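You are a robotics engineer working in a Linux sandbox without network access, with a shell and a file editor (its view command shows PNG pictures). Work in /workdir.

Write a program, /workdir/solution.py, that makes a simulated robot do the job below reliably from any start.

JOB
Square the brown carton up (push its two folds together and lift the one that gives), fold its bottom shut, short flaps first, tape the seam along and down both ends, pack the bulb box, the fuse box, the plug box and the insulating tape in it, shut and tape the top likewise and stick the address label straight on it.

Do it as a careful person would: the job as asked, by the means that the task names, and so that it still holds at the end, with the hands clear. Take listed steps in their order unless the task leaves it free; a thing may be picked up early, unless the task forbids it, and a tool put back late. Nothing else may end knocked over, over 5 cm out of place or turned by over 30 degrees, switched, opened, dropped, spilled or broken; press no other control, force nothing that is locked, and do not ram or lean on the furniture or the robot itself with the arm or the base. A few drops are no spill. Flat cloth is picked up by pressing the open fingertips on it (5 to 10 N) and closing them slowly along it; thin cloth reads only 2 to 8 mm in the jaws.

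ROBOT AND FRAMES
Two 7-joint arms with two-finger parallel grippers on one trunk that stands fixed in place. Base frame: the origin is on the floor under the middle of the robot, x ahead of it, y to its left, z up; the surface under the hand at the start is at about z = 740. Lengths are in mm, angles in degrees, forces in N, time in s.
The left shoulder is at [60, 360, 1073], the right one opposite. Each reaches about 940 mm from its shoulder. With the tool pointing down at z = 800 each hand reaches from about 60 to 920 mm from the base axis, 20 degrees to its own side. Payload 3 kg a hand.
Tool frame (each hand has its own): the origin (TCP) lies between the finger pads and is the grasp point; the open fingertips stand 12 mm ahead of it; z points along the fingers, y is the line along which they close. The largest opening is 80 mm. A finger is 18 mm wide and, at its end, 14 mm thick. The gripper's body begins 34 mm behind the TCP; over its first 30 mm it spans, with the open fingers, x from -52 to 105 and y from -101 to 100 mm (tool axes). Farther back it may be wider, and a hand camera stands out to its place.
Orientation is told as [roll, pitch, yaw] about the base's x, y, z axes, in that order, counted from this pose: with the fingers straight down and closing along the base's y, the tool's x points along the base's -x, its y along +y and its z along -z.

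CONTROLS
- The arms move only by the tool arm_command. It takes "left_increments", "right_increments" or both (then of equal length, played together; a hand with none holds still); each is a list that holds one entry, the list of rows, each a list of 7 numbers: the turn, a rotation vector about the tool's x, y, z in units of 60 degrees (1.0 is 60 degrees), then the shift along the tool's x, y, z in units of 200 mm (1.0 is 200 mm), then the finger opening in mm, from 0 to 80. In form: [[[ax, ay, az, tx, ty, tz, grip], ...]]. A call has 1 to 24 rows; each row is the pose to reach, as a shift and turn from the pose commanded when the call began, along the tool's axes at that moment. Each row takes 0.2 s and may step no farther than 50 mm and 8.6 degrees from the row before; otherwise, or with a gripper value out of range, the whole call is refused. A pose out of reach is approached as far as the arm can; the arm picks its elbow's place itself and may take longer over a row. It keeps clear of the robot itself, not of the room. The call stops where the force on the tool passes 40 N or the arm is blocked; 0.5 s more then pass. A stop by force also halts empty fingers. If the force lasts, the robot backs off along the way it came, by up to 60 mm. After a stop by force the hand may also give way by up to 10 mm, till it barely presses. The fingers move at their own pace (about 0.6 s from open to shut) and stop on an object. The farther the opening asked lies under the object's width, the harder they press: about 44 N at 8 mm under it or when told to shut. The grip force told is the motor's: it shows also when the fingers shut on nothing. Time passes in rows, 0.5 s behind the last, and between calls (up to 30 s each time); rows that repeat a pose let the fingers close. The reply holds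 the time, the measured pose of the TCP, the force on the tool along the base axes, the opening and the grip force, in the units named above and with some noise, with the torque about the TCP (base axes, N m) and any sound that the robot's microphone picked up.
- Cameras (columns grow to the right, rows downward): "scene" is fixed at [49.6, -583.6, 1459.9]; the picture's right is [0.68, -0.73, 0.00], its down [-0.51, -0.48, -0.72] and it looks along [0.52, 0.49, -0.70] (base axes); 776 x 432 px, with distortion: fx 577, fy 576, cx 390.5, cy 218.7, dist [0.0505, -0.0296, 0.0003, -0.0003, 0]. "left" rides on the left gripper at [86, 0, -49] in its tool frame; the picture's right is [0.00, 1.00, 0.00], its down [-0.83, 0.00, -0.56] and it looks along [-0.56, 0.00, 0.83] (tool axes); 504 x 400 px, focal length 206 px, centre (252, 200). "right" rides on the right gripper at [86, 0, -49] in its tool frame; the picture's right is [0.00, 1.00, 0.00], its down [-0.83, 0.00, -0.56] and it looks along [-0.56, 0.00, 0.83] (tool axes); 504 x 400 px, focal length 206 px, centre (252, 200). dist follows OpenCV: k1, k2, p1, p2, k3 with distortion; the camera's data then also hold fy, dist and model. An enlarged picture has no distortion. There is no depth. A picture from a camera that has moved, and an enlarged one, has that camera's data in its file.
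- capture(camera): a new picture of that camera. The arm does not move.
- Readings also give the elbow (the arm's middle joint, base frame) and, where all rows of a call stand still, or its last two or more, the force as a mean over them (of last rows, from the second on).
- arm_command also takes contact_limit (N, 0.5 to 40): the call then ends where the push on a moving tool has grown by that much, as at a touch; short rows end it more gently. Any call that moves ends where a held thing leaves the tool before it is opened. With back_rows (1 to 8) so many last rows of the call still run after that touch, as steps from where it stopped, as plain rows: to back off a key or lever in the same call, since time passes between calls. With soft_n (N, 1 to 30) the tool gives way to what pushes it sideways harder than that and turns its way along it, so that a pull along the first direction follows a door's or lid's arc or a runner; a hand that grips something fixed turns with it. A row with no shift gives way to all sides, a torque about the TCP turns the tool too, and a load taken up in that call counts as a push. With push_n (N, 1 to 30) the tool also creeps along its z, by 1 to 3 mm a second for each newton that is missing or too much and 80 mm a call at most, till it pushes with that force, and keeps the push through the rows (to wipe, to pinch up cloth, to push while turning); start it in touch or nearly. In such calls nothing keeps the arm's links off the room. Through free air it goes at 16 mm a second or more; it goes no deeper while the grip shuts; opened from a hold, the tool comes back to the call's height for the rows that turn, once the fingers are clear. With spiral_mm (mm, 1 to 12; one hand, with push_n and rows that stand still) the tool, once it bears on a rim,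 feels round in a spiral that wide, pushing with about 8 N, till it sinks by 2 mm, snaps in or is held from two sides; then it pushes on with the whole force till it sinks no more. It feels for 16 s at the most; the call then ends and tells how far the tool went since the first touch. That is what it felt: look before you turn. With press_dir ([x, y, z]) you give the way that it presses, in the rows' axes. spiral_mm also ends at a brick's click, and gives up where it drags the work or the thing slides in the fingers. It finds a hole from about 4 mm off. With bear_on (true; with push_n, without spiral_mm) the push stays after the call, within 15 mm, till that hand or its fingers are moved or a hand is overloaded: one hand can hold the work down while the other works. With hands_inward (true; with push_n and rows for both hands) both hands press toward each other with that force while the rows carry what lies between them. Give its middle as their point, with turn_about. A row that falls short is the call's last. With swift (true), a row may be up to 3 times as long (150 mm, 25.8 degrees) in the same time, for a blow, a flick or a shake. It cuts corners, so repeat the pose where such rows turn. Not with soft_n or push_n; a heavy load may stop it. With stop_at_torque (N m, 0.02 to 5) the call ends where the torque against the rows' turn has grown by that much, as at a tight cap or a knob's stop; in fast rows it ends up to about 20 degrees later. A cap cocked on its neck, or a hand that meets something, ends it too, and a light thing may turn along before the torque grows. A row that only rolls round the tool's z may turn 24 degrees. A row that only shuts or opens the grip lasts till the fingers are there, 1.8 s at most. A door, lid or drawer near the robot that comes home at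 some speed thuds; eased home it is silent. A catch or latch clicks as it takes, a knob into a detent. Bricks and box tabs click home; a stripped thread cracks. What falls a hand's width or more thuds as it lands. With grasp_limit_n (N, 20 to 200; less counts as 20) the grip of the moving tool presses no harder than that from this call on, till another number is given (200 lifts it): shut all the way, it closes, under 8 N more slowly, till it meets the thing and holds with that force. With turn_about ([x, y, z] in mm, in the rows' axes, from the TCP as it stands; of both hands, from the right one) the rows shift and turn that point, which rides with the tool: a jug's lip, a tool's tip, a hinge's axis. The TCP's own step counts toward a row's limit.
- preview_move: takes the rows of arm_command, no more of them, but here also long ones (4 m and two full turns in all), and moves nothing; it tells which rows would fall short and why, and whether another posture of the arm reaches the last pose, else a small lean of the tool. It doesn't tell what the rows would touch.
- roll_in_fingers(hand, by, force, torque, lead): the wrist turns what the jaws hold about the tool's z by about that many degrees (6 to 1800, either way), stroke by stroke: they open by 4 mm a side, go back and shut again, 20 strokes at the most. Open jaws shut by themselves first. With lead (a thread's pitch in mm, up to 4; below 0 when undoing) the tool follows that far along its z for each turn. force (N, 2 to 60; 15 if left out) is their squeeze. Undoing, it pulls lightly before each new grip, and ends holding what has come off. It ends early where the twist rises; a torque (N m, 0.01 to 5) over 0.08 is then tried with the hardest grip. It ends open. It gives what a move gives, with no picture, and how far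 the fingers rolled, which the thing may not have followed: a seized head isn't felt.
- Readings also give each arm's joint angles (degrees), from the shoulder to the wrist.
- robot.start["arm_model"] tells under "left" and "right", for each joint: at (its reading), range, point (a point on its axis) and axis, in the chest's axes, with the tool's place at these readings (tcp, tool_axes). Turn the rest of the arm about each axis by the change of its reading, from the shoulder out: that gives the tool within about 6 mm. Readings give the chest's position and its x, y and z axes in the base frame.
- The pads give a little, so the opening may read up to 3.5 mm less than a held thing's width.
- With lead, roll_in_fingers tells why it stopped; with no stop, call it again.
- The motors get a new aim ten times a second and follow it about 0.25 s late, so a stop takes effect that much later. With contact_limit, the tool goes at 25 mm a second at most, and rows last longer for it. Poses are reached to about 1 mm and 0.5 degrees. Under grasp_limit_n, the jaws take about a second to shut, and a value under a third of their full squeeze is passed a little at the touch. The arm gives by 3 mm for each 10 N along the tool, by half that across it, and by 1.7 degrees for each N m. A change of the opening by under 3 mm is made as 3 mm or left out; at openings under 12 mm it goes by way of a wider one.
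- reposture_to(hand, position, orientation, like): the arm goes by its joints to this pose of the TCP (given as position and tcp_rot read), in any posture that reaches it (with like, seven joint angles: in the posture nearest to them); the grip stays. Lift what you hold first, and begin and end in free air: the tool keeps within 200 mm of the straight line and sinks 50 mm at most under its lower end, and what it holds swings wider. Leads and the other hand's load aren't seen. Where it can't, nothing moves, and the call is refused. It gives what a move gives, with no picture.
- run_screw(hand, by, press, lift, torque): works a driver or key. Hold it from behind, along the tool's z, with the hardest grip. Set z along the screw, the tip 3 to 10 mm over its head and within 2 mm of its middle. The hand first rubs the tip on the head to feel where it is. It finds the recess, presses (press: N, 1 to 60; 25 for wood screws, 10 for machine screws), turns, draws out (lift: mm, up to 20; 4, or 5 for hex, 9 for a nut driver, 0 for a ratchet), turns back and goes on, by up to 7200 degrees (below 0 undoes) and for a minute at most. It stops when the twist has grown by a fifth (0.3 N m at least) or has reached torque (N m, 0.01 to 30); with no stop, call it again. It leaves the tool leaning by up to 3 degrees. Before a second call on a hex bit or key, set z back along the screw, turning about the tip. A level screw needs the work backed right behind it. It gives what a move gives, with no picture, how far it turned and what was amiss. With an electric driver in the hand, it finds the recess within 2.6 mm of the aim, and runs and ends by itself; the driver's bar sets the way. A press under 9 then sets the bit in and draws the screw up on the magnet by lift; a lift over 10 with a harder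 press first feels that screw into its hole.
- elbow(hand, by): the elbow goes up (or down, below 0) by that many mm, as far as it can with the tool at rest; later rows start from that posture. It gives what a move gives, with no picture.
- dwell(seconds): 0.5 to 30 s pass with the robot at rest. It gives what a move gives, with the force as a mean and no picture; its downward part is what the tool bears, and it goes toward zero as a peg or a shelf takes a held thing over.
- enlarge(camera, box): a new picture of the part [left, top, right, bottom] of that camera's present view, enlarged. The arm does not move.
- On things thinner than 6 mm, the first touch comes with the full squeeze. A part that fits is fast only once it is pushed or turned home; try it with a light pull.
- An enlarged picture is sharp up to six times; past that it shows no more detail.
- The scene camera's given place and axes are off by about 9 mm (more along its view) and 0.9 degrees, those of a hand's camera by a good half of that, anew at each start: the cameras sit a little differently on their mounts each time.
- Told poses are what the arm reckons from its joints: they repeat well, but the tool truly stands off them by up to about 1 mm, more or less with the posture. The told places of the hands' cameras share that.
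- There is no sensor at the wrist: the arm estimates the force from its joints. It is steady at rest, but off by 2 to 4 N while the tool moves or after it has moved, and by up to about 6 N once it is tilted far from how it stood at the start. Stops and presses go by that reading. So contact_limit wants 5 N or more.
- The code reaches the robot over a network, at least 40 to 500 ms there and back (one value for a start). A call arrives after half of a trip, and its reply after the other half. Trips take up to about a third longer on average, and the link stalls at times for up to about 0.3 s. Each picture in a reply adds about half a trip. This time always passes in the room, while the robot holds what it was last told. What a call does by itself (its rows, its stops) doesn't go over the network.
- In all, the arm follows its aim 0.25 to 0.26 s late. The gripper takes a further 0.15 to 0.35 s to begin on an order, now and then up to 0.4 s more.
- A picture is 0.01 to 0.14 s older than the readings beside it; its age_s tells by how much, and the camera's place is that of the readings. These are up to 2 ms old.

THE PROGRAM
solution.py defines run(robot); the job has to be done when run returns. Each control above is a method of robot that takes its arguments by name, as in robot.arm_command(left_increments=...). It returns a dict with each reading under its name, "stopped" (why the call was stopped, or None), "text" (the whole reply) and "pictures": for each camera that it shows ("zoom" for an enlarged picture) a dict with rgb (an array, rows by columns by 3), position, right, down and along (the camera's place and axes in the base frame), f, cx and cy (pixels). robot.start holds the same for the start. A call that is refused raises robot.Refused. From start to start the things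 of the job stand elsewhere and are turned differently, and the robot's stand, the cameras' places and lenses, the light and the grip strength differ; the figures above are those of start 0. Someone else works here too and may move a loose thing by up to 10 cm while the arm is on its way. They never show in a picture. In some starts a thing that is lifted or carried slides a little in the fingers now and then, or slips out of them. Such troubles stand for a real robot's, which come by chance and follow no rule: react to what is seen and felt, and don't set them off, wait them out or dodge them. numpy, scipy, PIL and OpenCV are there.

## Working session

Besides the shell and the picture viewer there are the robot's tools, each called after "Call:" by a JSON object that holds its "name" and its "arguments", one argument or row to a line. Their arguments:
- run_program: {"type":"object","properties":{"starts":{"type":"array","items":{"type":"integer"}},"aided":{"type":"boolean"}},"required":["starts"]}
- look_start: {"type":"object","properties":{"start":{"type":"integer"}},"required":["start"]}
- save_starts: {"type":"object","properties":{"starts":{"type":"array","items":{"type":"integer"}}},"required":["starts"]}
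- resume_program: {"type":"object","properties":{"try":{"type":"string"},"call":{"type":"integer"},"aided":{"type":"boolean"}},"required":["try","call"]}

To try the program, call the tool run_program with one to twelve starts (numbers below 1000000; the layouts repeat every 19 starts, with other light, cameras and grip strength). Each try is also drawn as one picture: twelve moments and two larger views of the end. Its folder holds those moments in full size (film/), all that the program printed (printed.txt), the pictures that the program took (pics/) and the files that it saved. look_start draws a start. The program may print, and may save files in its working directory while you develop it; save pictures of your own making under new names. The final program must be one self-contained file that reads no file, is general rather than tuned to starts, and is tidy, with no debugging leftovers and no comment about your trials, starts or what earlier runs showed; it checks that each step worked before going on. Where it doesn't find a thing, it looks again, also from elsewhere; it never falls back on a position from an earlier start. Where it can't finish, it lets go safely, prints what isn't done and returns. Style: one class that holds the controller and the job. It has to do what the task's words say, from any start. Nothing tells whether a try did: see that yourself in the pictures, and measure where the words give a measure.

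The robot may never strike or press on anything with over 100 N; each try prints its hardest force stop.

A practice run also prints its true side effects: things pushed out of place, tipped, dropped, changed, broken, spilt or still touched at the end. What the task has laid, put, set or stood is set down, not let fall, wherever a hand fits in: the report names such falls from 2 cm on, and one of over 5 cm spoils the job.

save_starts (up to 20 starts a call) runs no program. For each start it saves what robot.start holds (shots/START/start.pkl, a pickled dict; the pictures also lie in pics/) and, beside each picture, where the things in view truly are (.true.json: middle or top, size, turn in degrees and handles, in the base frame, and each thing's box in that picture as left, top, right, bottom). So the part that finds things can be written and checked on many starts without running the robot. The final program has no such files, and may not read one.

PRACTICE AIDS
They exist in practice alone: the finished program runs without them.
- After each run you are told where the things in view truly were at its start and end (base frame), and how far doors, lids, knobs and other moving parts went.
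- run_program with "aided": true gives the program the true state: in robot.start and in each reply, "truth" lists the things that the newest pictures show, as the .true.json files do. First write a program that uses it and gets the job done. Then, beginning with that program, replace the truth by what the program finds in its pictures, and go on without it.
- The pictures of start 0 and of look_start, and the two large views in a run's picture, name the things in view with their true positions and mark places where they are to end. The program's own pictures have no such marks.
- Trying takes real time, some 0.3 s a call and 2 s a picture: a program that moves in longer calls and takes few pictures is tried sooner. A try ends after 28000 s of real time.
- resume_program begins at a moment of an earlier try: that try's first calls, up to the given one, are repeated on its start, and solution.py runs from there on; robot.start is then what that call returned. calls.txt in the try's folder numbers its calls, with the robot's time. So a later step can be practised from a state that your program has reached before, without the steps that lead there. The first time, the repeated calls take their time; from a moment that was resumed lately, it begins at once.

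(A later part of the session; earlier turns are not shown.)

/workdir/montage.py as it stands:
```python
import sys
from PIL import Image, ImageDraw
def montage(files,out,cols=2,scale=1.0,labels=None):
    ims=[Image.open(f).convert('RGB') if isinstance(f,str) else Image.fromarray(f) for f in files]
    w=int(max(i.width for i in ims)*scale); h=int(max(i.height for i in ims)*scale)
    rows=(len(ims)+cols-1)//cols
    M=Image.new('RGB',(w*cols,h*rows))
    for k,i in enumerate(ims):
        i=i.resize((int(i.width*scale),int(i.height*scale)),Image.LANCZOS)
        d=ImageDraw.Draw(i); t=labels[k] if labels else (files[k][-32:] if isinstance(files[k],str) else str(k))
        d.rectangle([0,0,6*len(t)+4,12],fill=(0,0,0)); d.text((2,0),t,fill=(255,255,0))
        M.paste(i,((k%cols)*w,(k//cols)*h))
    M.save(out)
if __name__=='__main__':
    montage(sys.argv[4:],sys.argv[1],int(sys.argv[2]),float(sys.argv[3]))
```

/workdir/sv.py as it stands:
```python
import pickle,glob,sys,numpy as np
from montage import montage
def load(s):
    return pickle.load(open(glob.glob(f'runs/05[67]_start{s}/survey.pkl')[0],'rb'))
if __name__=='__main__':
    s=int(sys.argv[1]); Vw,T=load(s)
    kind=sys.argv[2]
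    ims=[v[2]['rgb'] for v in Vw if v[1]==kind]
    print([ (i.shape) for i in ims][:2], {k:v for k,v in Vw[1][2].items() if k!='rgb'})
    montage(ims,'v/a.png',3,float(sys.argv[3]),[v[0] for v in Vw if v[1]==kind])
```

```bash
cd /workdir; sed -n 300,600p src/d_job.py; cat src/dev.py; cat mk.py
```

```text
            raise RuntimeError('the short flaps do not stay down')
        self.loads['right'] = GUN_SPHERES
        taping = lambda places: self.rate(self.taping(), places)[0]
        later = self.tipping(ORIGIN, ORIGIN, 0)[:2] if self.stance == 'inverted' else self.label_laying('left', 1)

        def rest(places):
            self.loads['right'] = NO_LOAD
            return self.rate(self.long_folding(self.stance), places)[0] + self.rate(later, places, 30)[0]

        self.carry_to(self.station(self.circle(140), 112, [self.taping(), rest]), False)
        self.perform(at_place(self.long_folding(self.stance), self.frame_of(False)))
        self.see_carton(flaps=(51, 90, 51, 90))
        if min(self.flaps[::2]) < 35:
            raise RuntimeError('the long flaps do not fold')

    # ------------------------------------------------------------------ taping

    def taping(self):
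        """One stroke of the gun: up the far end, along the seam and down the near end, then away till the
        tape parts.  The left hand holds the flaps down, first ahead of the roller and then behind it."""
        top = MIDDLE_LEVEL[self.stance] + LONG_WALL + CARD / 2

        def gun(x, z, tilt):
            along, aside = vec(-sin(tilt), 0, -cos(tilt)), vec(cos(tilt), 0, -sin(tilt))
            return touching(vec(x, 0, top + z), axes_from(np.cross(-along, aside), aside), ROLLER, 0)

        def pressed(x, z, normal, tilt, force):
            roller = vec(x, 0, z) + ROLLER_RADIUS * normal
            shaft = gun(0, 0, tilt)[1] @ unit(ROLLER)
            give = force * (0.4 * (normal @ shaft) * shaft + 2.0 * (normal - (normal @ shaft) * shaft))
            return gun(*(roller - give)[::2], tilt)

        def holder(x, z, azimuth):
            axes = yawed(azimuth) @ about(LEFT, 28) @ yawed(180) @ FINGERS_DOWN
            return touching(vec(x, 0, top + z), axes, vec(9, 0, 12), 80)

        end = HALF_LENGTH + CARD
        return [
            {'left': [holder(-50, 100, 126)], 'right': [gun(140, 110, 8)]},
            {'left': [holder(-50, -1.5, 126)], 'step': 8, 'hold': 2},
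            {'right': [gun(140, 40, 8), gun(137, -52, 8)], 'step': 15},
            {'right': [pressed(end, -52, AHEAD, 8, 8)], 'step': 3, 'hold': 3},
            {'right': [pressed(end, -8, AHEAD, 8, 8)], 'step': 5, 'hold': 2},
            {'right': [gun(112, 14, 8)], 'step': 3, 'hold': 2},
            {'right': [gun(95, 13, -11)], 'step': 12, 'turn': 4, 'hold': 2},
            {'right': [pressed(93, 0, UP, -11, 10)], 'step': 2, 'hold': 2},
            {'right': [pressed(55, 0, UP, -11, 10)], 'step': 6, 'hold': 2},
            {'left': [holder(-50, 20, 126)], 'step': 5, 'hold': 2},
            {'left': [shifted(holder(0, 60, 100), 150 * LEFT)]},
            {'right': [pressed(0, 0, UP, -20, 10), pressed(-50, 0, UP, -35, 7), pressed(-100, 0, UP, -50, 7)],
             'step': 10, 'turn': 3, 'hold': 2},
            {'left': [holder(60, 50, 80)]},
            {'left': [holder(60, -3, 80)], 'step': 6, 'hold': 2},
            {'right': [gun(-110, 7, -50), gun(-128, 7, -50), gun(-144, 7, -50)], 'step': 4, 'hold': 2},
            {'right': [gun(-140, -8, -50), gun(-125, -12, -50), gun(-115, -12, -50)], 'step': 4, 'hold': 2},
            {'right': [gun(-115, -56, -50)], 'step': 5, 'hold': 2},
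            {'right': [gun(-150, -55, -50), gun(-180, -55, -40), gun(-205, -55, -25), gun(-230, -55, -12),
                       gun(-255, -55, 0)], 'step': 10, 'turn': 3, 'hold': 1},
            {'right': [gun(-250, 100, 0)], 'step': 25},
            {'left': [holder(60, 130, 80)], 'step': 15}]

    @staticmethod
    def at_gun(place, height, opening):
        return vec(place[0], place[1], TABLE + 29 + height), yawed(place[2]) @ FINGERS_DOWN, opening

    def tape(self):
        home = self.places['tape gun']
        at = lambda height, opening: self.at_gun(self.places['tape gun'], height, opening)
        self.stage([{'right': [at(150, 60), at(0, 60), at(200, 0)]}], but=('tape gun', 'carton'))
        self.play([{'right': [at(150, 60)]}])
        self.find_near('right', 'tape gun')
        self.play([{'right': [at(150, 60), at(50, 60)]}, {'right': [at(0, 60)], 'step': 12},
                   {'right': [at(0, 0)], 'hold': 5, 'options': {'grasp_limit_n': 200}},
                   {'right': [at(260, 0)], 'step': 25}])
        del self.things['tape gun']
        self.loads['right'] = GUN_SPHERES
        self.perform(at_place(self.taping(), self.frame_of(False)))
        self.expect(flaps=(90, 90, 90, 90))
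        at = lambda height, opening: self.at_gun(home, height, opening)
        self.stage([{'right': [at(260, 0), at(100, 0)]}])
        self.play([{'right': [at(30, 0)]}, {'right': [at(0, 0)], 'step': 5, 'hold': 2}, {'right': [at(0, 60)], 'hold': 3},
                   {'right': [at(150, 60)], 'step': 25}])
        self.loads['right'] = NO_LOAD
        self.note('tape gun', home)
        self.find_near('right', 'tape gun')
        self.see_carton()

    # ------------------------------------------------------------------ packing

    def packing_costs(self, places):
        """How well the goods can be brought to a carton at each of the places."""
        puts = {hand: np.min([self.rate([{hand: [(vec(0, 10 * k, z), yawed(-90 * k) @ FINGERS_DOWN @ about(LEFT, 18), 60)
                                                  for z in (990, 800)]}], places)[0] for k in (-1, 1)], 0)
                for hand in HANDS}
        costs = 0
        for name in GOODS:
            x, y, _ = self.places[name]
            spots = [(x, y, yaw) for yaw in range(0, 360, 45)]
            picks = {hand: np.sort(self.rate([{hand: [(UP * z, FINGERS_DOWN, 60) for z in (980, 790)]}], spots,
                                             but=list(self.things))[0])[2] for hand in HANDS}
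            costs += np.minimum(np.min([picks[hand] + puts[hand] for hand in HANDS], 0), 30) / 2
            costs += penalty(np.linalg.norm(places[:, :2] - (x, y), axis=1), 260, 120) / 2
        return costs

    def transfers(self, name, source, spot, yaws, longest=100):
        """Ways to take one of the goods from a place and set it on a spot, with the hand at one of the yaws
        there: (cost, hand, grasp, release, the thing's place after it), the best first."""
        size, round_ = self.sizes[name], name == 'insulating tape'
        flaps = self.flaps + vec(-28, 0, -28, 0) * (spot[2] > TABLE)
        others = self.obstacles(name, 'carton') + [solid((0, 0, TABLE - 56), (2000, 2000, 50))]
        around = [others + placed(carton_shape('upright', 0, angles), self.places['carton']) for angles in (self.flaps, flaps)]
        ways = []
        for turn in range(0, 360, 30 if round_ else 90):
            length, width = size[:2] if turn % 180 == 0 else size[1::-1]
            if width > 70 or length > longest:
                continue
            opening = min(80, width + 20)
            reach = 0 if round_ else length / 2 - 12
            holds = list(itertools.product((0, 5, 10, 15, 20, 25), np.unique(np.linspace(-reach, reach, 5)), (-4, 1)))

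            def poses(point, yaw):
                return [(point + max(size[2] + rise, 18) * UP - offset * heading(yaw),
                         yawed(yaw) @ FINGERS_DOWN @ about(LEFT, pitch), opening) for pitch, offset, rise in holds]

            def tightness(some, solids):
                points = np.array([position + hand_points(opening) @ axes.T for position, axes, _ in some])
                rooms = gaps(points + UP * vec(0, 20, 40, 70)[:, None, None, None], solids).min((0, 2))
                return penalty(rooms, 9, 2)

            grasps = poses(vec(source[0], source[1], TABLE), source[2] + turn)
            taking = tightness(grasps, around[0]) + np.abs(holds - vec(0, 0, -4)) @ (0.02, 0.03, 0.6)
            for yaw in yaws * bool(taking.min() < NO_GO):
                releases = poses(spot, yaw)
                costs = taking + tightness(releases, around[1])
                best = costs.argmin()
                for hand in HANDS * bool(costs[best] < NO_GO):
                    reaching = sum(self.cost_of([{hand: [self.over(pose), pose]}], self.small_things())
                                   for pose in (grasps[best], releases[best]))
                    ways.append((costs[best] + reaching, hand, grasps[best], releases[best], vec(*spot[:2], yaw - turn)))
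        return sorted((way for way in ways if way[0] < NO_GO), key=lambda way: way[0])

    @staticmethod
    def small_things():
        return (*GOODS, 'carton', 'label')

    @staticmethod
    def over(pose):
        return shifted(pose, UP * (975 - pose[0][2]))

    def packings(self, name, source):
        aside, under, longest = SLOTS[name]
        frame = self.frame_of(False)
        spot = frame * (1, 1, 0) + aside * heading(frame[2] + 90) + (TABLE + CARD + (self.sizes[under][2] if under else 0)) * UP
        return self.transfers(name, source, spot, [frame[2] - 90, frame[2] + 90], longest)

    def next_transfer(self, name):
        """The way into the carton, or to a free spot from where there is one.  Also gives which of the two."""
        source = self.places[name]
        direct = self.packings(name, source)
        if direct and direct[0][0] < 28:
            return direct[0], True
        frame = self.frame_of(False)
        spots = np.array([(x, y, TABLE) for x in np.arange(self.desk + 55, 700, 25) for y in np.arange(-200, 300, 25)])
        costs = (penalty(gaps(spots + 10 * UP, self.obstacles(name)), 110, 50)
                 + 0.01 * np.linalg.norm(spots[:, :2] - (450, frame[1] + 200), axis=1))
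        best = (direct[0][0], direct[0], True) if direct else (2 * NO_GO, None, False)
        for _ in range(5):
            spot = spots[costs.argmin()]
            costs[np.linalg.norm(spots - spot, axis=1) < 60] += NO_GO
            for way in self.transfers(name, source, spot, [-90, -45, 0, 45, 90])[:6]:
                onward = self.packings(name, way[4])
                if onward and way[0] + onward[0][0] + 8 < best[0]:
                    best = (way[0] + onward[0][0] + 8, way, False)
            if best[0] < 30:
                break
        if best[1] is None:
            raise RuntimeError('cannot take the ' + name)
        return best[1:]

    def take(self, name, hand, grasp):
        """Looks at one of the goods from close by and lifts it.  False if it has to be tried anew."""
        self.stage([{hand: [self.over(grasp), grasp]}], but=self.small_things())
        self.play([{hand: [shifted(grasp, 110 * UP)]}])
        before = self.places[name]
        off = self.find_near(hand, name)
        if off is None or off > 6:
            self.play([{hand: [self.over(grasp)]}])
            self.find_again(name)
            return False
        turn = yawed(self.places[name][2] - before[2])
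        grasp = (self.places[name] * (1, 1, 0) + turn @ (grasp[0] - before * (1, 1, 0)), turn @ grasp[1], grasp[2])
        self.play([{hand: [shifted(grasp, 35 * UP)]}])
        if self.move(step=8, options={'contact_limit': 9}, **{hand: [grasp]}):
            self.move(hold=5, options={'grasp_limit_n': 20}, **{hand: [shifted(grasp, 0, 0)]})
            if min(abs(self.opening(hand) - side) for side in self.sizes[name][:2]) < 5:
                if self.move(**{hand: [shifted(self.over(grasp), 0, 0)]}) and self.opening(hand) > 15:
                    del self.things[name]
                    self.loads[hand] = np.array([(0, 0, 10, 55)])
                    return True
        self.play([{hand: [shifted(self.aim[hand], 0, grasp[2])], 'hold': 3}, {hand: [self.over(grasp)]}])
        self.find_again(name)
        return False

    def set_down(self, name, hand, release, place):
        width = self.opening(hand)
        self.stage([{hand: [shifted(self.over(release), 0, 0), shifted(release, 0, 0)]}], but=self.small_things())
        self.play([{hand: [shifted(release, 150 * UP, 0)]}])
        self.move(step=8, hold=2, options={'contact_limit': 9}, **{hand: [shifted(release, UP, 0)]})
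        if self.aim[hand][0][2] > release[0][2] + 12:
            raise RuntimeError('the ' + name + ' does not go down')
        opening = min(width + 16, 80)
        self.loads[hand] = NO_LOAD
        self.play([{hand: [shifted(self.aim[hand], 0, opening)], 'hold': 3},
                   {hand: [shifted(self.over(release), 0, opening)], 'step': 20}])
        self.note(name, place)
        self.things[name] = moved(self.things[name], (release[0][2] - max(self.sizes[name][2] - 2, 18) - TABLE) * UP, np.eye(3))

    def pack(self):
        self.perform(at_place(self.spreading(), self.frame_of(False)))
        self.see_carton(flaps=(-53, 0, -53, 0))
        for name in GOODS:
            for _ in range(6):
                (self.cost, hand, grasp, release, place), inside = self.next_transfer(name)
                if self.take(name, hand, grasp):
                    self.set_down(name, hand, release, place)
                    if inside:
                        break
            else:
                raise RuntimeError('cannot take the ' + name)
        for name in GOODS:
            del self.things[name]
        self.see_carton()
        self.perform(at_place(self.raising(), self.frame_of(False)))
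        self.see_carton(flaps=(0, 0, 0, 0))

    # ------------------------------------------------------------------ the label

    @staticmethod
    def label_pose(edge, flip, x, z, pitch, opening):
        """Fingers one over the other, their tips so far beyond and above the label's near edge."""
        axes = axes_from(vec(cos(pitch), 0, -sin(pitch)), flip * vec(sin(pitch), 0, cos(pitch)))
        return touching(edge + vec(x, 0, z), axes, vec(0, 0, 12), opening)

    def label_taking(self, hand, flip):
        def tips(*rows):
            return [self.label_pose(vec(-57, 0, LABEL_LEVEL), flip, x, z, 38, opening) for x, z, opening in rows]

        return [{hand: tips((-50, 110, 30), (-35, 3, 30)), 'step': 15}, {hand: tips((14, 0, 30)), 'step': 5, 'hold': 1},
                {hand: tips((19, 12, 30)), 'step': 4}, {hand: tips((19, 13, 0)), 'hold': 6},
                {hand: tips((21, 28, 0), (27, 38, 0), (29, 51, 0), (35, 62, 0)), 'step': 4},
                {hand: tips((35, 150, 0)), 'step': 8}]

    def label_laying(self, hand, flip):
        top = MIDDLE_LEVEL['upright'] + LONG_WALL + CARD / 2

        def tips(*rows):
            return [self.label_pose(vec(-57, 37, top), flip, *row) for row in rows]

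        return [{hand: tips((48, 150, 38, 0), (48, 80, 38, 0)), 'step': 6, 'hold': 1},
                {hand: tips((47, 72, 38, 0), (36, 62, 38, 0), (30, 50, 40, 0), (28, 38, 42, 0), (26, 28, 46, 0),
                            (26, 20, 50, 0)), 'step': 3, 'hold': 1},
                {hand: tips((26, 20, 50, 12)), 'hold': 3}, {hand: tips((0, 45, 50, 12)), 'step': 3},
                {hand: tips((-30, 110, 50, 12)), 'step': 10}]

    def label(self):
        frame = self.frame_of(False)
        hand, flip = min(itertools.product(HANDS, (1, -1)), key=lambda way: (
            self.rate(self.label_taking(*way), [self.places['label']], 60, but=['label'])[0][0]
            + self.rate(self.label_laying(*way), [frame], 60)[0][0]))
        self.perform(at_place(self.label_taking(hand, flip), self.places['label']), ('label', 'carton'))
        self.loads[hand] = np.array([(0, -flip * 30, 45, 55)])
        self.stage(at_place(self.label_laying(hand, flip), frame))
        self.play(at_place(self.label_laying(hand, flip), frame))
        self.loads[hand] = NO_LOAD
        self.see_carton()

    # ------------------------------------------------------------------ the job

    def steps(self):
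        return [('finding the things', self.survey), ('squaring the carton', self.square_up),
                ('standing it up', self.stand_up), ('folding the bottom', self.fold_shut),
                ('taping the bottom', self.tape), ('turning it over', self.turn_over), ('packing', self.pack),
                ('folding the top', self.fold_shut), ('taping the top', self.tape), ('labelling', self.label)]

    def run(self):
        steps = self.steps()
        for number, (_, step) in enumerate(steps):
            try:
                step()
            except (RuntimeError, self.robot.Refused) as trouble:
                print(f'Stopped: {trouble}. Not done: ' + ', '.join(name for name, _ in steps[number:]) + '.')
                return
        self.stage([])


def run(robot):
    Packer(robot).run()


# ======================= development only =======================
import pickle, base64, time, traceback, re
np.set_printoptions(linewidth=250, suppress=True, precision=1)
class Logged:
    def __init__(s, robot):
        s._r = robot; s.start = robot.start; s.Refused = robot.Refused; s.f = open('log.txt', 'w'); s.n = CFG.get('call', 0); s.truth = {}
        s._t(robot.start)
    def _t(s, r):
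        t = r.get('truth')
        if t:
            for x in (t['things'] if isinstance(t, dict) else t): s.truth[x['name'].replace('brown carton ', '')] = dict(x, n=s.n)
    def note(s, *a): print('#', re.sub(r' +', ' ', ' '.join(map(str, a))).replace('[ ', '[').replace('. ', ' ').replace('.]', ']'), file=s.f, flush=True)
    def __getattr__(s, name):
        fn = getattr(s._r, name)
        def call(**kw):
            s.n += 1
            try: r = fn(**kw)
            except Exception as e:
                print(s.n, name, 'EXC', e, file=s.f, flush=True); raise
            s._t(r)
            hs = [h for h in HANDS if h + '_increments' in kw or kw.get('hand') == h] or (HANDS if name == 'dwell' else [])
            o = {k: v for k, v in kw.items() if 'incr' not in k and k not in ('position', 'orientation', 'like', 'hand', 'box')}
            line = f"{s.n} {name[:7]} t{r.get('time') or 0:.0f} {o or ''} {'STOP ' + r['stopped'] if r.get('stopped') else ''}"
            I = lambda v: [int(round(x)) for x in v]
            for h in hs: line += f" |{h[0]} {I(r[h+'_position'])} {I(r[h+'_tcp_rot'])} F{I(r[h+'_force'])} T{r[h+'_torque']} w{r[h+'_gripper_width']} g{r[h+'_grip_force']:.0f} q{I(r[h+'_joint angles'])}".replace(', ', ' ')
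            extra = [l for l in r['text'].split('\n') if l and not l.startswith(('time', 'left_', 'right_', 'chest', 'left joints', 'right joints', 'truth', 'stops so far'))]
            if extra and name not in ('capture', 'enlarge'): line += ' >>' + ' / '.join(extra)[:300]
            print(line, file=s.f, flush=True)
            return r
        return call
STATE = ('aim', 'loads', 'mounts', 'things', 'places', 'desk', 'stance', 'skew', 'flaps', 'lens', 'chains', 'layout')
class Dev(Packer):
    def __init__(s, robot):
        s.L = Logged(robot); s.log = s.L.note; s.saved = []
        if 'state' in CFG:
            st = pickle.loads(base64.b64decode(CFG['state'])); s.chain_of = lambda start, h: st['chains'][h]
            s.L.start = dict(robot.start, pictures=st['lens'])
            Packer.__init__(s, s.L); s.__dict__.update(st)
        else:
            Packer.__init__(s, s.L); s.layout = None
    def true_place(s, name):
        t = s.L.truth.get({'tape gun': 'red tape gun', 'label': 'address label', 'leaflet': 'carton leaflet', 'carton': 'brown carton'}.get(name, name))
        if not t: return None
        c, yaw = vec(*t['centre']), t['yaw']
        if name == 'tape gun': c = c - 55 * heading(yaw) - 18 * heading(yaw + 90)
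        if name == 'label': yaw += 90
        if name == 'leaflet': yaw += 90; c = c - 96 * heading(yaw)
        if name == 'carton':
            b = s.L.truth.get('back wall')
            if not b or b['n'] != t['n']: return None
            c = (c + b['centre']) / 2
        return vec(c[0], c[1], yaw)
    def error(s, name):
        t = s.true_place(name)
        if t is None: return vec(0, 0, 0)
        e = s.places[name] - t; e[2] = wrap(e[2], 180) * (name != 'insulating tape'); return e
    def angles_now(s):
        T = {k: v for k, v in s.L.truth.items() if v['n'] >= s.L.n - 1 and 'now' in v}
        side = 'bottom' if s.stance == 'inverted' else 'top'
        g = lambda k: '%.0f' % T[k]['now'] if k in T else '-'
        c = s.L.truth.get('brown carton', {})
        return 'W' + '/'.join(g(k + ' wall') for k in ('left', 'back', 'right')) + ' F' + '/'.join(g(f'{k} {side} flap') for k in ('front', 'right', 'back', 'left')) + f" z{c.get('centre', [0] * 3)[2]} tilt{c.get('tilt')}"
    def peek(s, tag='', camera='right'):
        s.L.capture(camera=camera); s.log('peek', tag, s.angles_now())
    def look(s, hand, *a, **k):
        v = Packer.look(s, hand, *a, **k); v['n'] = s.L.n; return v
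    def keep(s, tag, views, **extra):
        pickle.dump(dict(extra, views=[{k: (x.astype(np.uint8) if k == 'rgb' else x) for k, x in v.items() if k not in ('chroma', 'likeness')} for v in views],
                         state={k: getattr(s, k) for k in STATE}, truth=s.L.truth), open(f'v{s.L.n:03d}_{tag}.pkl', 'wb'))
    def survey(s):
        Packer.survey(s)
        t = s.L.truth.get('red tape gun')
        if t: s.layout = min(GUNS, key=lambda k: np.abs(vec(*GUNS[k]) - t['centre'][:2]).sum())
        s.log('survey layout', s.layout, 'desk', s.desk, *[f'{n}{s.error(n)}' for n in s.places if np.abs(s.error(n)).max() > 2.5])
    def measure_carton(s, views, *a):
        s.keep('carton', views, args=a); before = s.places['carton']
        ok = Packer.measure_carton(s, views, *a)
        s.log('carton', s.stance, ok, s.places['carton'], 'moved', s.places['carton'] - before, 'err', s.error('carton'), 'skew %.1f' % s.skew, s.flaps.round(), 'q%.2f' % s.quality, s.angles_now())
        return ok
    def find_near(s, hand, name, *a, **k):
        r = Packer.find_near(s, hand, name, *a, **k); s.log('near', name, r, s.places[name], 'err', s.error(name), 'q%.2f' % s.quality); return r
    def station(s, *a, **k):
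        p = Packer.station(s, *a, **k); s.log('station', p, 'cost %.0f' % s.cost); return p
    def steps(s):
        def wrapped(i, name, step):
            def go():
                pickle.dump((s.L.n, {k: v for k, v in s.__dict__.items() if k not in ('robot', 'L', 'log', 'now', 'saved', 'chain_of') and not callable(v)}), open(f'state{i}.pkl', 'wb'))
                s.log('PHASE', i, name)
                try: step()
                except Exception as e:
                    s.log('FAIL', repr(e), '/'.join(f'{f.name}:{f.lineno}' for f in traceback.extract_tb(e.__traceback__)[1:])); raise
            return name, go
        all_ = Packer.steps(s) + [('end', lambda: None)]
        a, b = CFG.get('first', 0), CFG.get('last', 99)
        return [wrapped(i, *x) if i <= b else wrapped(i, x[0], lambda: None) for i, x in enumerate(all_) if a <= i <= b + 1]
def run(robot):
    try: globals().get('Exp', Dev)(robot).run()
    except Exception as e: print('CRASH', repr(e)[:200], '/'.join(f'{f.name}:{f.lineno}' for f in traceback.extract_tb(e.__traceback__)[-3:]))
"""mk.py [final] [last=N] [from=RUNDIR:PHASE] [exp=file]"""
import sys,json,pickle,base64,glob
A=dict(a.split('=') if '=' in a else (a,1) for a in sys.argv[1:])
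src=''.join(open('src/'+f+'.py').read() for f in('a_head','b_motion','c_vision','c2_find','d_job'))
if 'final' not in A:
    C={}
    if 'last' in A: C['last']=int(A['last'])
    if 'from' in A:
        r,p=A['from'].split(':'); d=glob.glob(f'runs/{r}*')[0]; n,st=pickle.load(open(f'{d}/state{p}.pkl','rb'))
        C.update(first=int(p),call=n,state=base64.b64encode(pickle.dumps(st)).decode()); print(d.split('/')[1],'call',n)
    X=json.load(open('truth19.json'))
    src+=f"\nCFG={C!r}\nGUNS={ {int(k):v['red tape gun']['centre'][:2] for k,v in X.items()}!r}\n"+open('src/dev.py').read()
    if 'exp' in A: src+=open(A['exp']).read()
compile(src,'solution.py','exec'); open('solution.py','w').write(src)
```

```bash
cd /workdir; ls runs | tail -12; cat lg.py; cat show.py; cat dr.sh; python3 lg.py 063_start1 14 260 all; ls runs/063_start1 runs/063_start1/film
```

```text
059_start1
059_start2
059_start5
059_start8
060_start5
061_start5
062_start1
062_start2
062_start8
063_start1
063_start15
063_start8
"""lg.py RUN [n] [width] [all|pattern] : notes (or all lines) of runs"""
import re,sys,glob
a=sys.argv[1:]+[None]*4; n=int(a[1] or 999); w=int(a[2] or 230)
for d in sorted(glob.glob('runs/%s*'%a[0])):
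    out=[]
    for l in open(d+'/log.txt'):
        l=l.rstrip()
        if ' capture ' in l or ' enlarge ' in l: continue
        if a[3] in(None,'') and not (l[0]=='#' or 'STOP' in l or 'EXC' in l or ('>>' in l and 'rip' not in l)): continue
        if a[3] not in(None,'','all','q') and not re.search(a[3],l): continue
        for p in (r'; the commanded pose.*',r' q\[[^]]*\]' if a[3]!='q' else 'zzz',r' T\[[^]]*\]',r'arm_com ',r' \(the readings are from after the stop\)'): l=re.sub(p,'',l)
        out.append(re.sub(' +',' ',l)[:w])
    print('==',d[5:]); print('\n'.join(out[-n:]))
import sys,glob,numpy as np
from PIL import Image
from montage import montage
# usage: show.py pattern cols scale gamma [slice] [run]
R=sorted(glob.glob('runs/*'))[-1] if len(sys.argv)<7 else glob.glob('runs/%s*'%sys.argv[6])[0]
f=sorted(glob.glob(R+'/'+sys.argv[1]))
if len(sys.argv)>5: f=eval('f[%s]'%sys.argv[5]) if ':' in sys.argv[5] else [f[i] for i in eval('[%s]'%sys.argv[5])]
g=float(sys.argv[4])
montage([(255*(np.array(Image.open(x).convert('RGB'))/255)**g).astype('uint8') for x in f],'v/a.png',int(sys.argv[2]),float(sys.argv[3]),[x.split('/')[-1] for x in f])
#!/bin/bash
# dr.sh 'list' : dry run on two cpus
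python3 dry2.py "list($1)[::2]" > d0.txt 2>&1 & python3 dry2.py "list($1)[1::2]" > d1.txt 2>&1; wait; cat d0.txt d1.txt | grep -v -i -e gimbal -e as_euler | sort -n -s -k1,1 | cut -c1-${2:-330}
== 063_start1
66 t82 |l [483 -116 762] [0 4 -90] F[1 4 10] w12.3 g0 |r [483 -394 766] [0 4 90] F[-4 2 13] w12.0 g1
67 t84 |l [438 -139 762] [0 4 -90] F[6 5 10] w11.6 g0 |r [438 -417 766] [-1 4 90] F[3 3 11] w10.8 g0
68 t86 |l [434 -140 776] [0 4 -90] F[1 1 -1] w12.3 g0 |r [435 -418 780] [0 4 90] F[0 0 -1] w11.8 g0
69 t87 |l [435 -140 890] [0 4 -90] F[2 0 -2] w12.3 g0 |r [435 -418 894] [0 4 90] F[-2 -1 -1] w11.8 g0
70 repostu t88 |l [376 -167 1086] [0 6 -62] F[1 2 0] w12.3 g0
71 repostu t90 |r [368 -386 1087] [0 6 58] F[-2 0 0] w11.8 g0
72 t92 |l [376 -167 1086] [0 6 -62] F[0 1 1] w79.9 g0 |r [368 -386 1087] [0 6 58] F[-2 0 0] w79.5 g0
# carton lying True [437.2 -278.1 -89.9] moved [2.2 0.9 0.1] err [0 0 0] skew 88.0 [-0 0 0 0] q0.86 W2/178/2 F-/-0/0/0 z742.0 tilt0
# station [437.2 -278.1 0.1] cost 6
75 repostu t96 |l [437 -79 893] [0 0 -90] F[1 1 -1] w79.9 g0
76 repostu t97 |r [424 -422 995] [2 1 75] F[-2 1 1] w79.5 g0
77 repostu t98 |r [437 -478 894] [0 0 90] F[0 2 -1] w79.5 g0
78 t101 STOP stopped in row 7 (right hand): the force on the tool passed its limit at 40 N
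# FAIL RuntimeError('a move was stopped: stopped in row 7 (right hand): the force on the tool passed its limit at 40 N
== 063_start15
# survey layout 15 desk 255.0 tape gun[161.7 -12.2 -64.4]
# PHASE 1 squaring the carton
# station [360 -348.5 0 ] cost 20
61 repostu t104 |l [411 -126 887] [-4 10 -46] F[0 1 -1] w80.1 g0
62 repostu t105 |l [437 -141 892] [0 4 -90] F[-1 0 -1] w80.1 g0
63 repostu t107 |r [336 -557 1116] [-4 0 27] F[0 -2 1] w80.1 g0
64 repostu t109 |r [396 -514 1028] [-4 2 56] F[-1 0 4] w80.1 g0
65 repostu t111 |r [438 -368 894] [0 4 90] F[-1 -1 1] w80.1 g0
66 t113 |l [436 -141 777] [0 4 -90] F[1 0 0] w11.7 g0 |r [438 -368 780] [0 4 90] F[0 -1 3] w12.5 g0
67 t115 |l [436 -141 763] [0 4 -90] F[-2 4 11] w11.7 g0 |r [439 -369 765] [0 4 90] F[-2 -3 12] w12.5 g0
68 t120 |l [341 -143 763] [0 4 -90] F[4 4 8] w11.7 g0 |r [338 -371 765] [0 4 90] F[4 -1 16] w12.0 g0
69 t122 |l [338 -142 777] [0 4 -90] F[0 0 -2] w11.7 g0 |r [336 -371 780] [0 4 90] F[0 -2 1] w12.5 g0
70 t122 |l [338 -142 805] [0 4 -90] F[0 0 -2] w11.7 g0 |r [336 -371 780] [0 4 90] F[-1 -1 1] w12.5 g0 >>right hand out of reach, approached as far as the arm can: row 1 (row 1: the arm would meet the robot's body; short by 29.0 mm and 0.0 degrees)
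# FAIL RuntimeError('a move was stopped: out of reach') square_up:1129/perform:390/play:1699/play:333
runs/063_start1:
calls.txt
film
film.png
log.txt
pics
printed.txt
solution.py
state0.pkl
state1.pkl
v074_carton.pkl

runs/063_start1/film:
00_0s.png
01_11s.png
02_16s.png
03_27s.png
04_32s.png
05_43s.png
06_53s.png
07_63s.png
08_74s.png
09_86s.png
10_92s.png
11_101s.png
```

```bash
cd /workdir; cat dry2.py; cat t8.py; ls
```

```text
"""kinematic dry run of the real program on true layouts: python3 dry2.py 'starts' [v]"""
import sys,time,json,pickle,traceback,os
os.environ['OMP_NUM_THREADS']=os.environ['OPENBLAS_NUM_THREADS']='1'
exec(''.join(open('src/'+f+'.py').read() for f in('a_head','b_motion','c_vision','c2_find','d_job')))
np.set_printoptions(linewidth=200,suppress=True,precision=0)
X=json.load(open('truth19.json')); VERB='v' in sys.argv
LEAF={3:(897,-205,-90),4:(897,-200,-88),10:(947,-255,-90),13:(985,-205,-88)}
def true_places(s):
    T=X[str(s)]; t=T['brown carton']; c=vec(*t['centre'])+75*heading(t['yaw']); o={'carton':vec(c[0],c[1],t['yaw'])}
    for n in GOODS: o[n]=vec(*T[n]['centre'][:2],T[n]['yaw'])
    t=T['red tape gun']; c=vec(*t['centre'])-55*heading(t['yaw'])-18*heading(t['yaw']+90); o['tape gun']=vec(c[0],c[1],t['yaw'])
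    t=T['address label']; o['label']=vec(*t['centre'][:2],t['yaw']+90)
    x,y,a=LEAF[s] if s in LEAF else (*T['carton leaflet']['centre'][:2],T['carton leaflet']['yaw'])
    c=vec(x,y,0)-96*heading(a+90); o['leaflet']=vec(c[0],c[1],a+90)
    return o,T.get('box file',{'centre':[1013]})['centre'][0]-813+267
class Fake:
    class Refused(Exception): pass
    def __init__(s,st): s.start=st; s.r=dict(st,text='',stopped=None); s.n=0; s.t=0; s.bad=[]
    def put(s,h,q,p,R):
        s.r=dict(s.r); s.r.update({h+'_joint angles':list(q),h+'_position':list(p),h+'_tcp_rot':list(roll_pitch_yaw(R@FINGERS_DOWN))})
    def arm_command(s,**k):
        s.n+=1; P=s.P
        for h in HANDS:
            if h+'_increments' not in k: continue
            rows=k[h+'_increments'][0]; p0,R0,_=P.aim[h]; q=vec(*s.r[h+'_joint angles'])[None]; lo,hi=P.chains[h]['range']; m=99; e=0; pp,RR=p0,R0
            for a in rows:
                a=vec(*a); p=p0+R0@a[3:6]*200; R=R0@Rotation.from_rotvec(np.radians(a[:3]*60)).as_matrix()
                assert np.linalg.norm(p-pp)<50 and angle_between(R,RR)<8.6; pp,RR=p,R
                for _ in range(3): q,off=P.toward(h,q,p[None],R[None])
                m=min(m,np.minimum(q-lo,hi-q).min()); e=max(e,off[0])
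            s.put(h,q[0],p,R); s.r[h+'_gripper_width']=max(a[6],s.held.get(h,0)) 
            if m<2 or e>5: s.bad.append((s.n,h,round(m),round(e)))
        s.t+=len(rows)*.2+.8; return s.r
    held={}
    def reposture_to(s,hand,position,orientation,like):
        s.n+=1; s.t+=1.6; s.put(hand,like,position,Rotation.from_euler('xyz',orientation,degrees=True).as_matrix()@FINGERS_DOWN); return s.r
    def dwell(s,seconds): s.n+=1; s.t+=seconds; return s.r
class Dry(Packer):
    def look(s,*a): return None
    def find_things(s,views):
        for n,p in s.true.items(): s.note(n,p)
        return []
    def calibrate(s,*a): pass
    def desk_edge(s,v): return s.edge
    def find_near(s,*a): return 0
    def measure_carton(s,*a): return True
    def station(s,*a):
        t=time.time(); p=Packer.station(s,*a); s.out.append(f"{p}c{s.cost:.0f}"); return p
    def next_transfer(s,n):
        w,i=Packer.next_transfer(s,n); R=w[2][1]; s.out.append(f"{n[:4]}:{w[1][0]}{w[0]:.0f}"+('' if i else f'>{w[4]}')); return w,i
    def take(s,n,h,g):
        s.robot.held={h:s.sizes[n][1]}; r=Packer.take(s,n,h,g); return r
    def set_down(s,*a): Packer.set_down(s,*a); s.robot.held={}
    def dragging(s,a,b): s.out.append(f'drag{b-a}'); return Packer.dragging(s,a,b)
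    def rate(s,legs,places,tries=16,from_here=False,but=('carton',)):
        r=Packer.rate(s,legs,places,tries,from_here,but)
        if from_here and r[0][0]>15: s.out.append(f"!{sys._getframe(2).f_code.co_name}/{sys._getframe(3).f_code.co_name}{r[0][0]:.0f}")
        return r
def dry(s):
    F=Fake(pickle.load(open(f'shots/{s}/start.pkl','rb'))); P=F.P=Dry(F); P.true,P.edge=true_places(s); P.out=[]; t=time.time()
    first=int(os.environ.get('FIRST',0))
    if first: st,F.r=pickle.load(open(f'dry/{s}_{first}.pkl','rb')); P.__dict__.update(st); P.now=F.r
    for i,(name,step) in list(enumerate(P.steps()))[first:int(os.environ.get('LAST',99))+1]:
        pickle.dump(({k:v for k,v in P.__dict__.items() if k not in('robot','out','now')},{k:v for k,v in F.r.items() if k!='pictures'}),open(f'dry/{s}_{i}.pkl','wb'))
        t1=time.time(); P.out.append('|'+name[:3]+name.split()[-1][:1])
        try: step()
        except RuntimeError as e:
            P.out.append('FAIL '+str(e)+' @'+'/'.join(f.name for f in traceback.extract_tb(e.__traceback__)[1:])); break
        if VERB: P.out.append('(%.0fs)'%(time.time()-t1))
    print(s,' '.join(P.out).replace('. ',' ').replace('.]',']').replace('  ',' ').replace('  ',' '),f'calls {F.n} t{F.t:.0f} cpu{time.time()-t:.0f}',F.bad[:5],flush=True); return P
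if __name__=='__main__':
    for s in eval(sys.argv[1]): dry(s)
from dry2 import *
from sv import load
np.set_printoptions(precision=1)
def prep(s):
    Vw,T=load(s); F=Fake(pickle.load(open(f'shots/{s}/start.pkl','rb'))); P=Packer(F)
    views=[P.view_from(h,p,80) for h,k,p,r in Vw]; return P,views
def err(P,tp):
    o=[]
    for n,p in tp.items():
        e=P.places[n]-p; e[2]=wrap(e[2],360 if n in('carton','tape gun','leaflet','label') else 180)*(n!='insulating tape')
        if np.abs(e).max()>2.5: o.append(f'{n}{e}')
    return ' '.join(o)
if __name__=='__main__':
  for s in eval(sys.argv[1]):
    P,views=prep(s); tp,edge=true_places(s); t=time.time()
    m=P.find_things(views); P.calibrate(views,list(P.places))
    print(s,m,err(P,tp),'desk',round(P.desk_edge(views[0])-edge),f'{time.time()-t:.0f}s',flush=True)
base.py
d0.txt
d1.txt
dbg.py
dr.sh
dry
dry.py
dry2.py
e1.py
e2.py
e3.py
e4.py
e5.py
e6.py
extra.json
gapat.py
gun.py
jm.py
k1.py
k2.py
k3.py
k4.py
k5.py
kin.py
last.sh
lastlog.py
lay.py
lb.py
lg.py
mk.py
mk.sh
mkworld.py
montage.py
mounts19.pkl
ortho.py
pics
pk.py
pr.py
runs
shots
show.py
solution.py
sq.py
src
start0
sv.py
t1.py
t2.py
t3.py
t4.py
t5.py
t6.py
t7.py
t8.py
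t9.py
top.py
tp.py
truth19.json
v
vt.py
world.py
x1.py
```

```bash
cd /workdir; grep -h "^7[78] " runs/063_start1/log.txt | cut -c1-900; grep -h "STOP" runs/063_start8/log.txt | cut -c1-900; grep -h -A6 "PHASE 1" runs/061_start5/log.txt | cut -c1-300 | tail -4;  nproc
```

```text
77 repostu t98   |r [437 -478 894] [0 0 90] F[0 2 -1] T[-0.27 0.07 0.07] w79.5 g0 q[-8 -6 -10 157 -2 29 -106]
78 arm_com t101  STOP stopped in row 7 (right hand): the force on the tool passed its limit at 40 N (the readings are from after the stop); the commanded pose is now the measured one |l [437 -80 753] [0 0 -90] F[2 1 0] T[-0.1 0.08 0.16] w40.0 g0 q[32 39 16 118 -23 27 -25] |r [437 -477 753] [0 0 90] F[-1 -2 0] T[0.34 -0.09 -0.08] w39.5 g0 q[-12 22 -2 153 11 5 -116] >>stopped in row 7 (right hand): the force on the tool passed its limit at 40 N (the readings are from after the stop); the commanded pose is now the measured one
78 arm_com t110  STOP stopped in row 7 (left hand): the force on the tool passed its limit at 45 N (the readings are from after the stop); the commanded pose is now the measured one |l [409 -32 752] [0 0 -79] F[-4 5 13] T[-0.02 -0.46 0.02] w40.0 g0 q[31 33 14 129 -23 20 -14] |r [484 -423 754] [0 0 101] F[0 -1 0] T[0.14 0.04 -0.07] w40.0 g0 q[-7 24 -1 148 1 9 -110] >>stopped in row 7 (left hand): the force on the tool passed its limit at 45 N (the readings are from after the stop); the commanded pose is now the measured one
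61 repostu t86   |l [420 -55 893] [0 0 -70] F[-1 2 -2] T[-0.05 -0.13 0.11] w80.0 g0 q[25 17 24 127 -11 38 -13]
62 repostu t87   |r [425 -542 1076] [-2 2 36] F[0 -1 -2] T[0.12 0.17 -0.01] w80.0 g0 q[-16 -25 -9 144 -8 61 -56]
63 repostu t89   |r [506 -498 995] [0 3 74] F[-1 0 -1] T[-0.05 -0.01 -0.01] w80.0 g0 q[-12 -8 -4 140 -5 48 -87]
64 repostu t91   |r [558 -429 894] [0 0 110] F[-1 0 0] T[0.08 0.1 -0.05] w80.0 g0 q[-13 9 5 137 -1 34 -118]
2
```

View /workdir/runs/063_start1/film/11_101s.png

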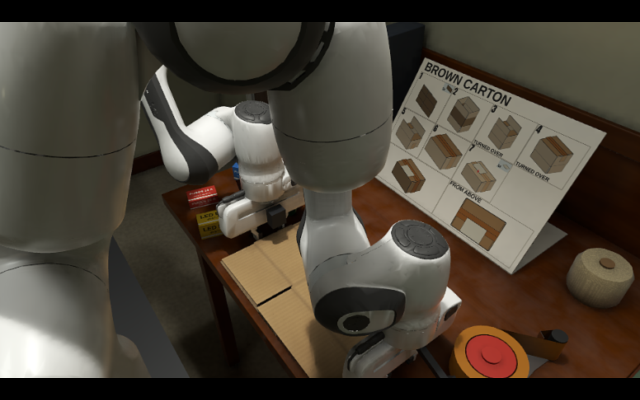

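```bash
cd /workdir; ls runs/063_start15/pics | head -60 | tr '\n' ' '; cat runs/063_start15/pics/$(ls runs/063_start15/pics | grep zoom.json | head -1); cat sv.py; python3 -c "
import json;X=json.load(open('truth19.json'));print(json.dumps(X['15'])[:2500])"
```

```text
000_left.json 000_left.png 000_right.json 000_right.png 000_scene.json 000_scene.png 007_right.json 007_right.png 008_zoom.json 008_zoom.png 011_right.json 011_right.png 012_zoom.json 012_zoom.png 016_right.json 016_right.png 017_zoom.json 017_zoom.png 022_right.json 022_right.png 023_zoom.json 023_zoom.png 027_right.json 027_right.png 028_zoom.json 028_zoom.png 037_left.json 037_left.png 038_zoom.json 038_zoom.png 043_left.json 043_left.png 044_zoom.json 044_zoom.png 049_left.json 049_left.png 050_zoom.json 050_zoom.png 055_left.json 055_left.png 056_zoom.json 056_zoom.png 064_right.json 064_right.png 071_left.json 071_left.png {"position": [439.6, -269.2, 1207.7], "right": [0.0038, 1.0, 0.0043], "down": [0.9959, -0.0042, 0.0906], "along": [0.0906, 0.0039, -0.9959], "f": 416.6, "cx": 253.4, "cy": 200.6, "age_s": 0.045}import pickle,glob,sys,numpy as np
from montage import montage
def load(s):
    return pickle.load(open(glob.glob(f'runs/05[67]_start{s}/survey.pkl')[0],'rb'))
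if __name__=='__main__':
    s=int(sys.argv[1]); Vw,T=load(s)
    kind=sys.argv[2]
    ims=[v[2]['rgb'] for v in Vw if v[1]==kind]
    print([ (i.shape) for i in ims][:2], {k:v for k,v in Vw[1][2].items() if k!='rgb'})
    montage(ims,'v/a.png',3,float(sys.argv[3]),[v[0] for v in Vw if v[1]==kind])
{"brown carton": {"name": "brown carton", "centre": [427.0, -180.0, 742.0], "size": [220.0, 101.0, 4.0], "yaw": -83.0, "tilt": 0, "foot_top_z": [740.0, 743.0]}, "bulb box": {"name": "bulb box", "centre": [330.0, 7.0, 760.0], "size": [85.0, 40.0, 40.0], "yaw": -36.0, "tilt": 0, "foot_top_z": [740.0, 780.0]}, "inside": {"name": "brown carton inside", "top": [383.0, -186.0, 818.0], "size": [208.0, 138.0], "yaw": -83.0}, "fuse box": {"name": "fuse box", "centre": [395.0, 105.0, 752.0], "size": [66.0, 42.0, 24.0], "yaw": -99.0, "tilt": 0, "foot_top_z": [740.0, 764.0]}, "plug box": {"name": "plug box", "centre": [560.0, 116.0, 760.0], "size": [60.0, 52.0, 40.0], "yaw": -168.0, "tilt": 0, "foot_top_z": [740.0, 780.0]}, "insulating tape": {"name": "insulating tape", "centre": [430.0, 17.0, 749.0], "size": [54.0, 53.0, 19.0], "yaw": 88.0, "tilt": 0, "foot_top_z": [740.0, 759.0]}, "address label": {"name": "address label", "centre": [575.0, -6.0, 815.0], "size": [76.0, 114.0, 0.0], "yaw": -111.0, "tilt": 0, "foot_top_z": [814.0, 816.0]}, "label feeder": {"name": "label feeder", "centre": [599.0, -15.0, 777.0], "size": [120.0, 118.0, 75.0], "yaw": -111.0, "tilt": 0, "foot_top_z": [740.0, 815.0]}, "back top flap": {"name": "brown carton back top flap", "centre": [533.0, -319.0, 751.0], "handles": [[562.0, -315.0, 751.0]], "moves": "turns", "axis": [-0.12, 0.99, 0.0], "pivot": [495.0, -323.0, 751.0], "now": 0.0, "shut_open": [90.0, 0.0]}, "back wall": {"name": "brown carton back wall", "centre":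 [445.0, -329.0, 751.0], "moves": "turns", "axis": [-0.99, -0.12, 0.0], "pivot": [458.0, -438.0, 749.0], "now": 178.0, "shut_open": [90.0, 0.0]}, "box file": {"name": "box file", "centre": [813.0, 65.0, 890.0], "size": [60.0, 240.0, 300.0], "yaw": -88.0, "tilt": 0, "foot_top_z": [740.0, 1040.0]}, "right top flap": {"name": "brown carton right top flap", "centre": [533.0, -354.0, 744.0], "handles": [[563.0, -350.0, 744.0]], "moves": "turns", "axis": [0.12, -0.99, 0.03], "pivot": [495.0, -359.0, 744.0], "now": -0.0, "shut_open": [90.0, 0.0]}, "right wall": {"name": "brown carton right wall", "centre": [449.0, -364.0, 744.0], "moves": "turns", "axis": [-0.99, -0.12, 0.0], "pivot": [440.0, -290.0, 743.0], "now": 2.0, "shut_open": [90.0, 0.0]}, "back bottom flap": {"name": "brown carton back bottom flap", "centre": [356.0, -340.0, 751.0], "handles": [[331.0, -379.0, 751.0]], "moves": "turns", "axis": [0.12, -0.99, 0.0], "pivot": [394.0, -335.0, 751.0], "now": 0.0, "shut_open": [90.0,
```

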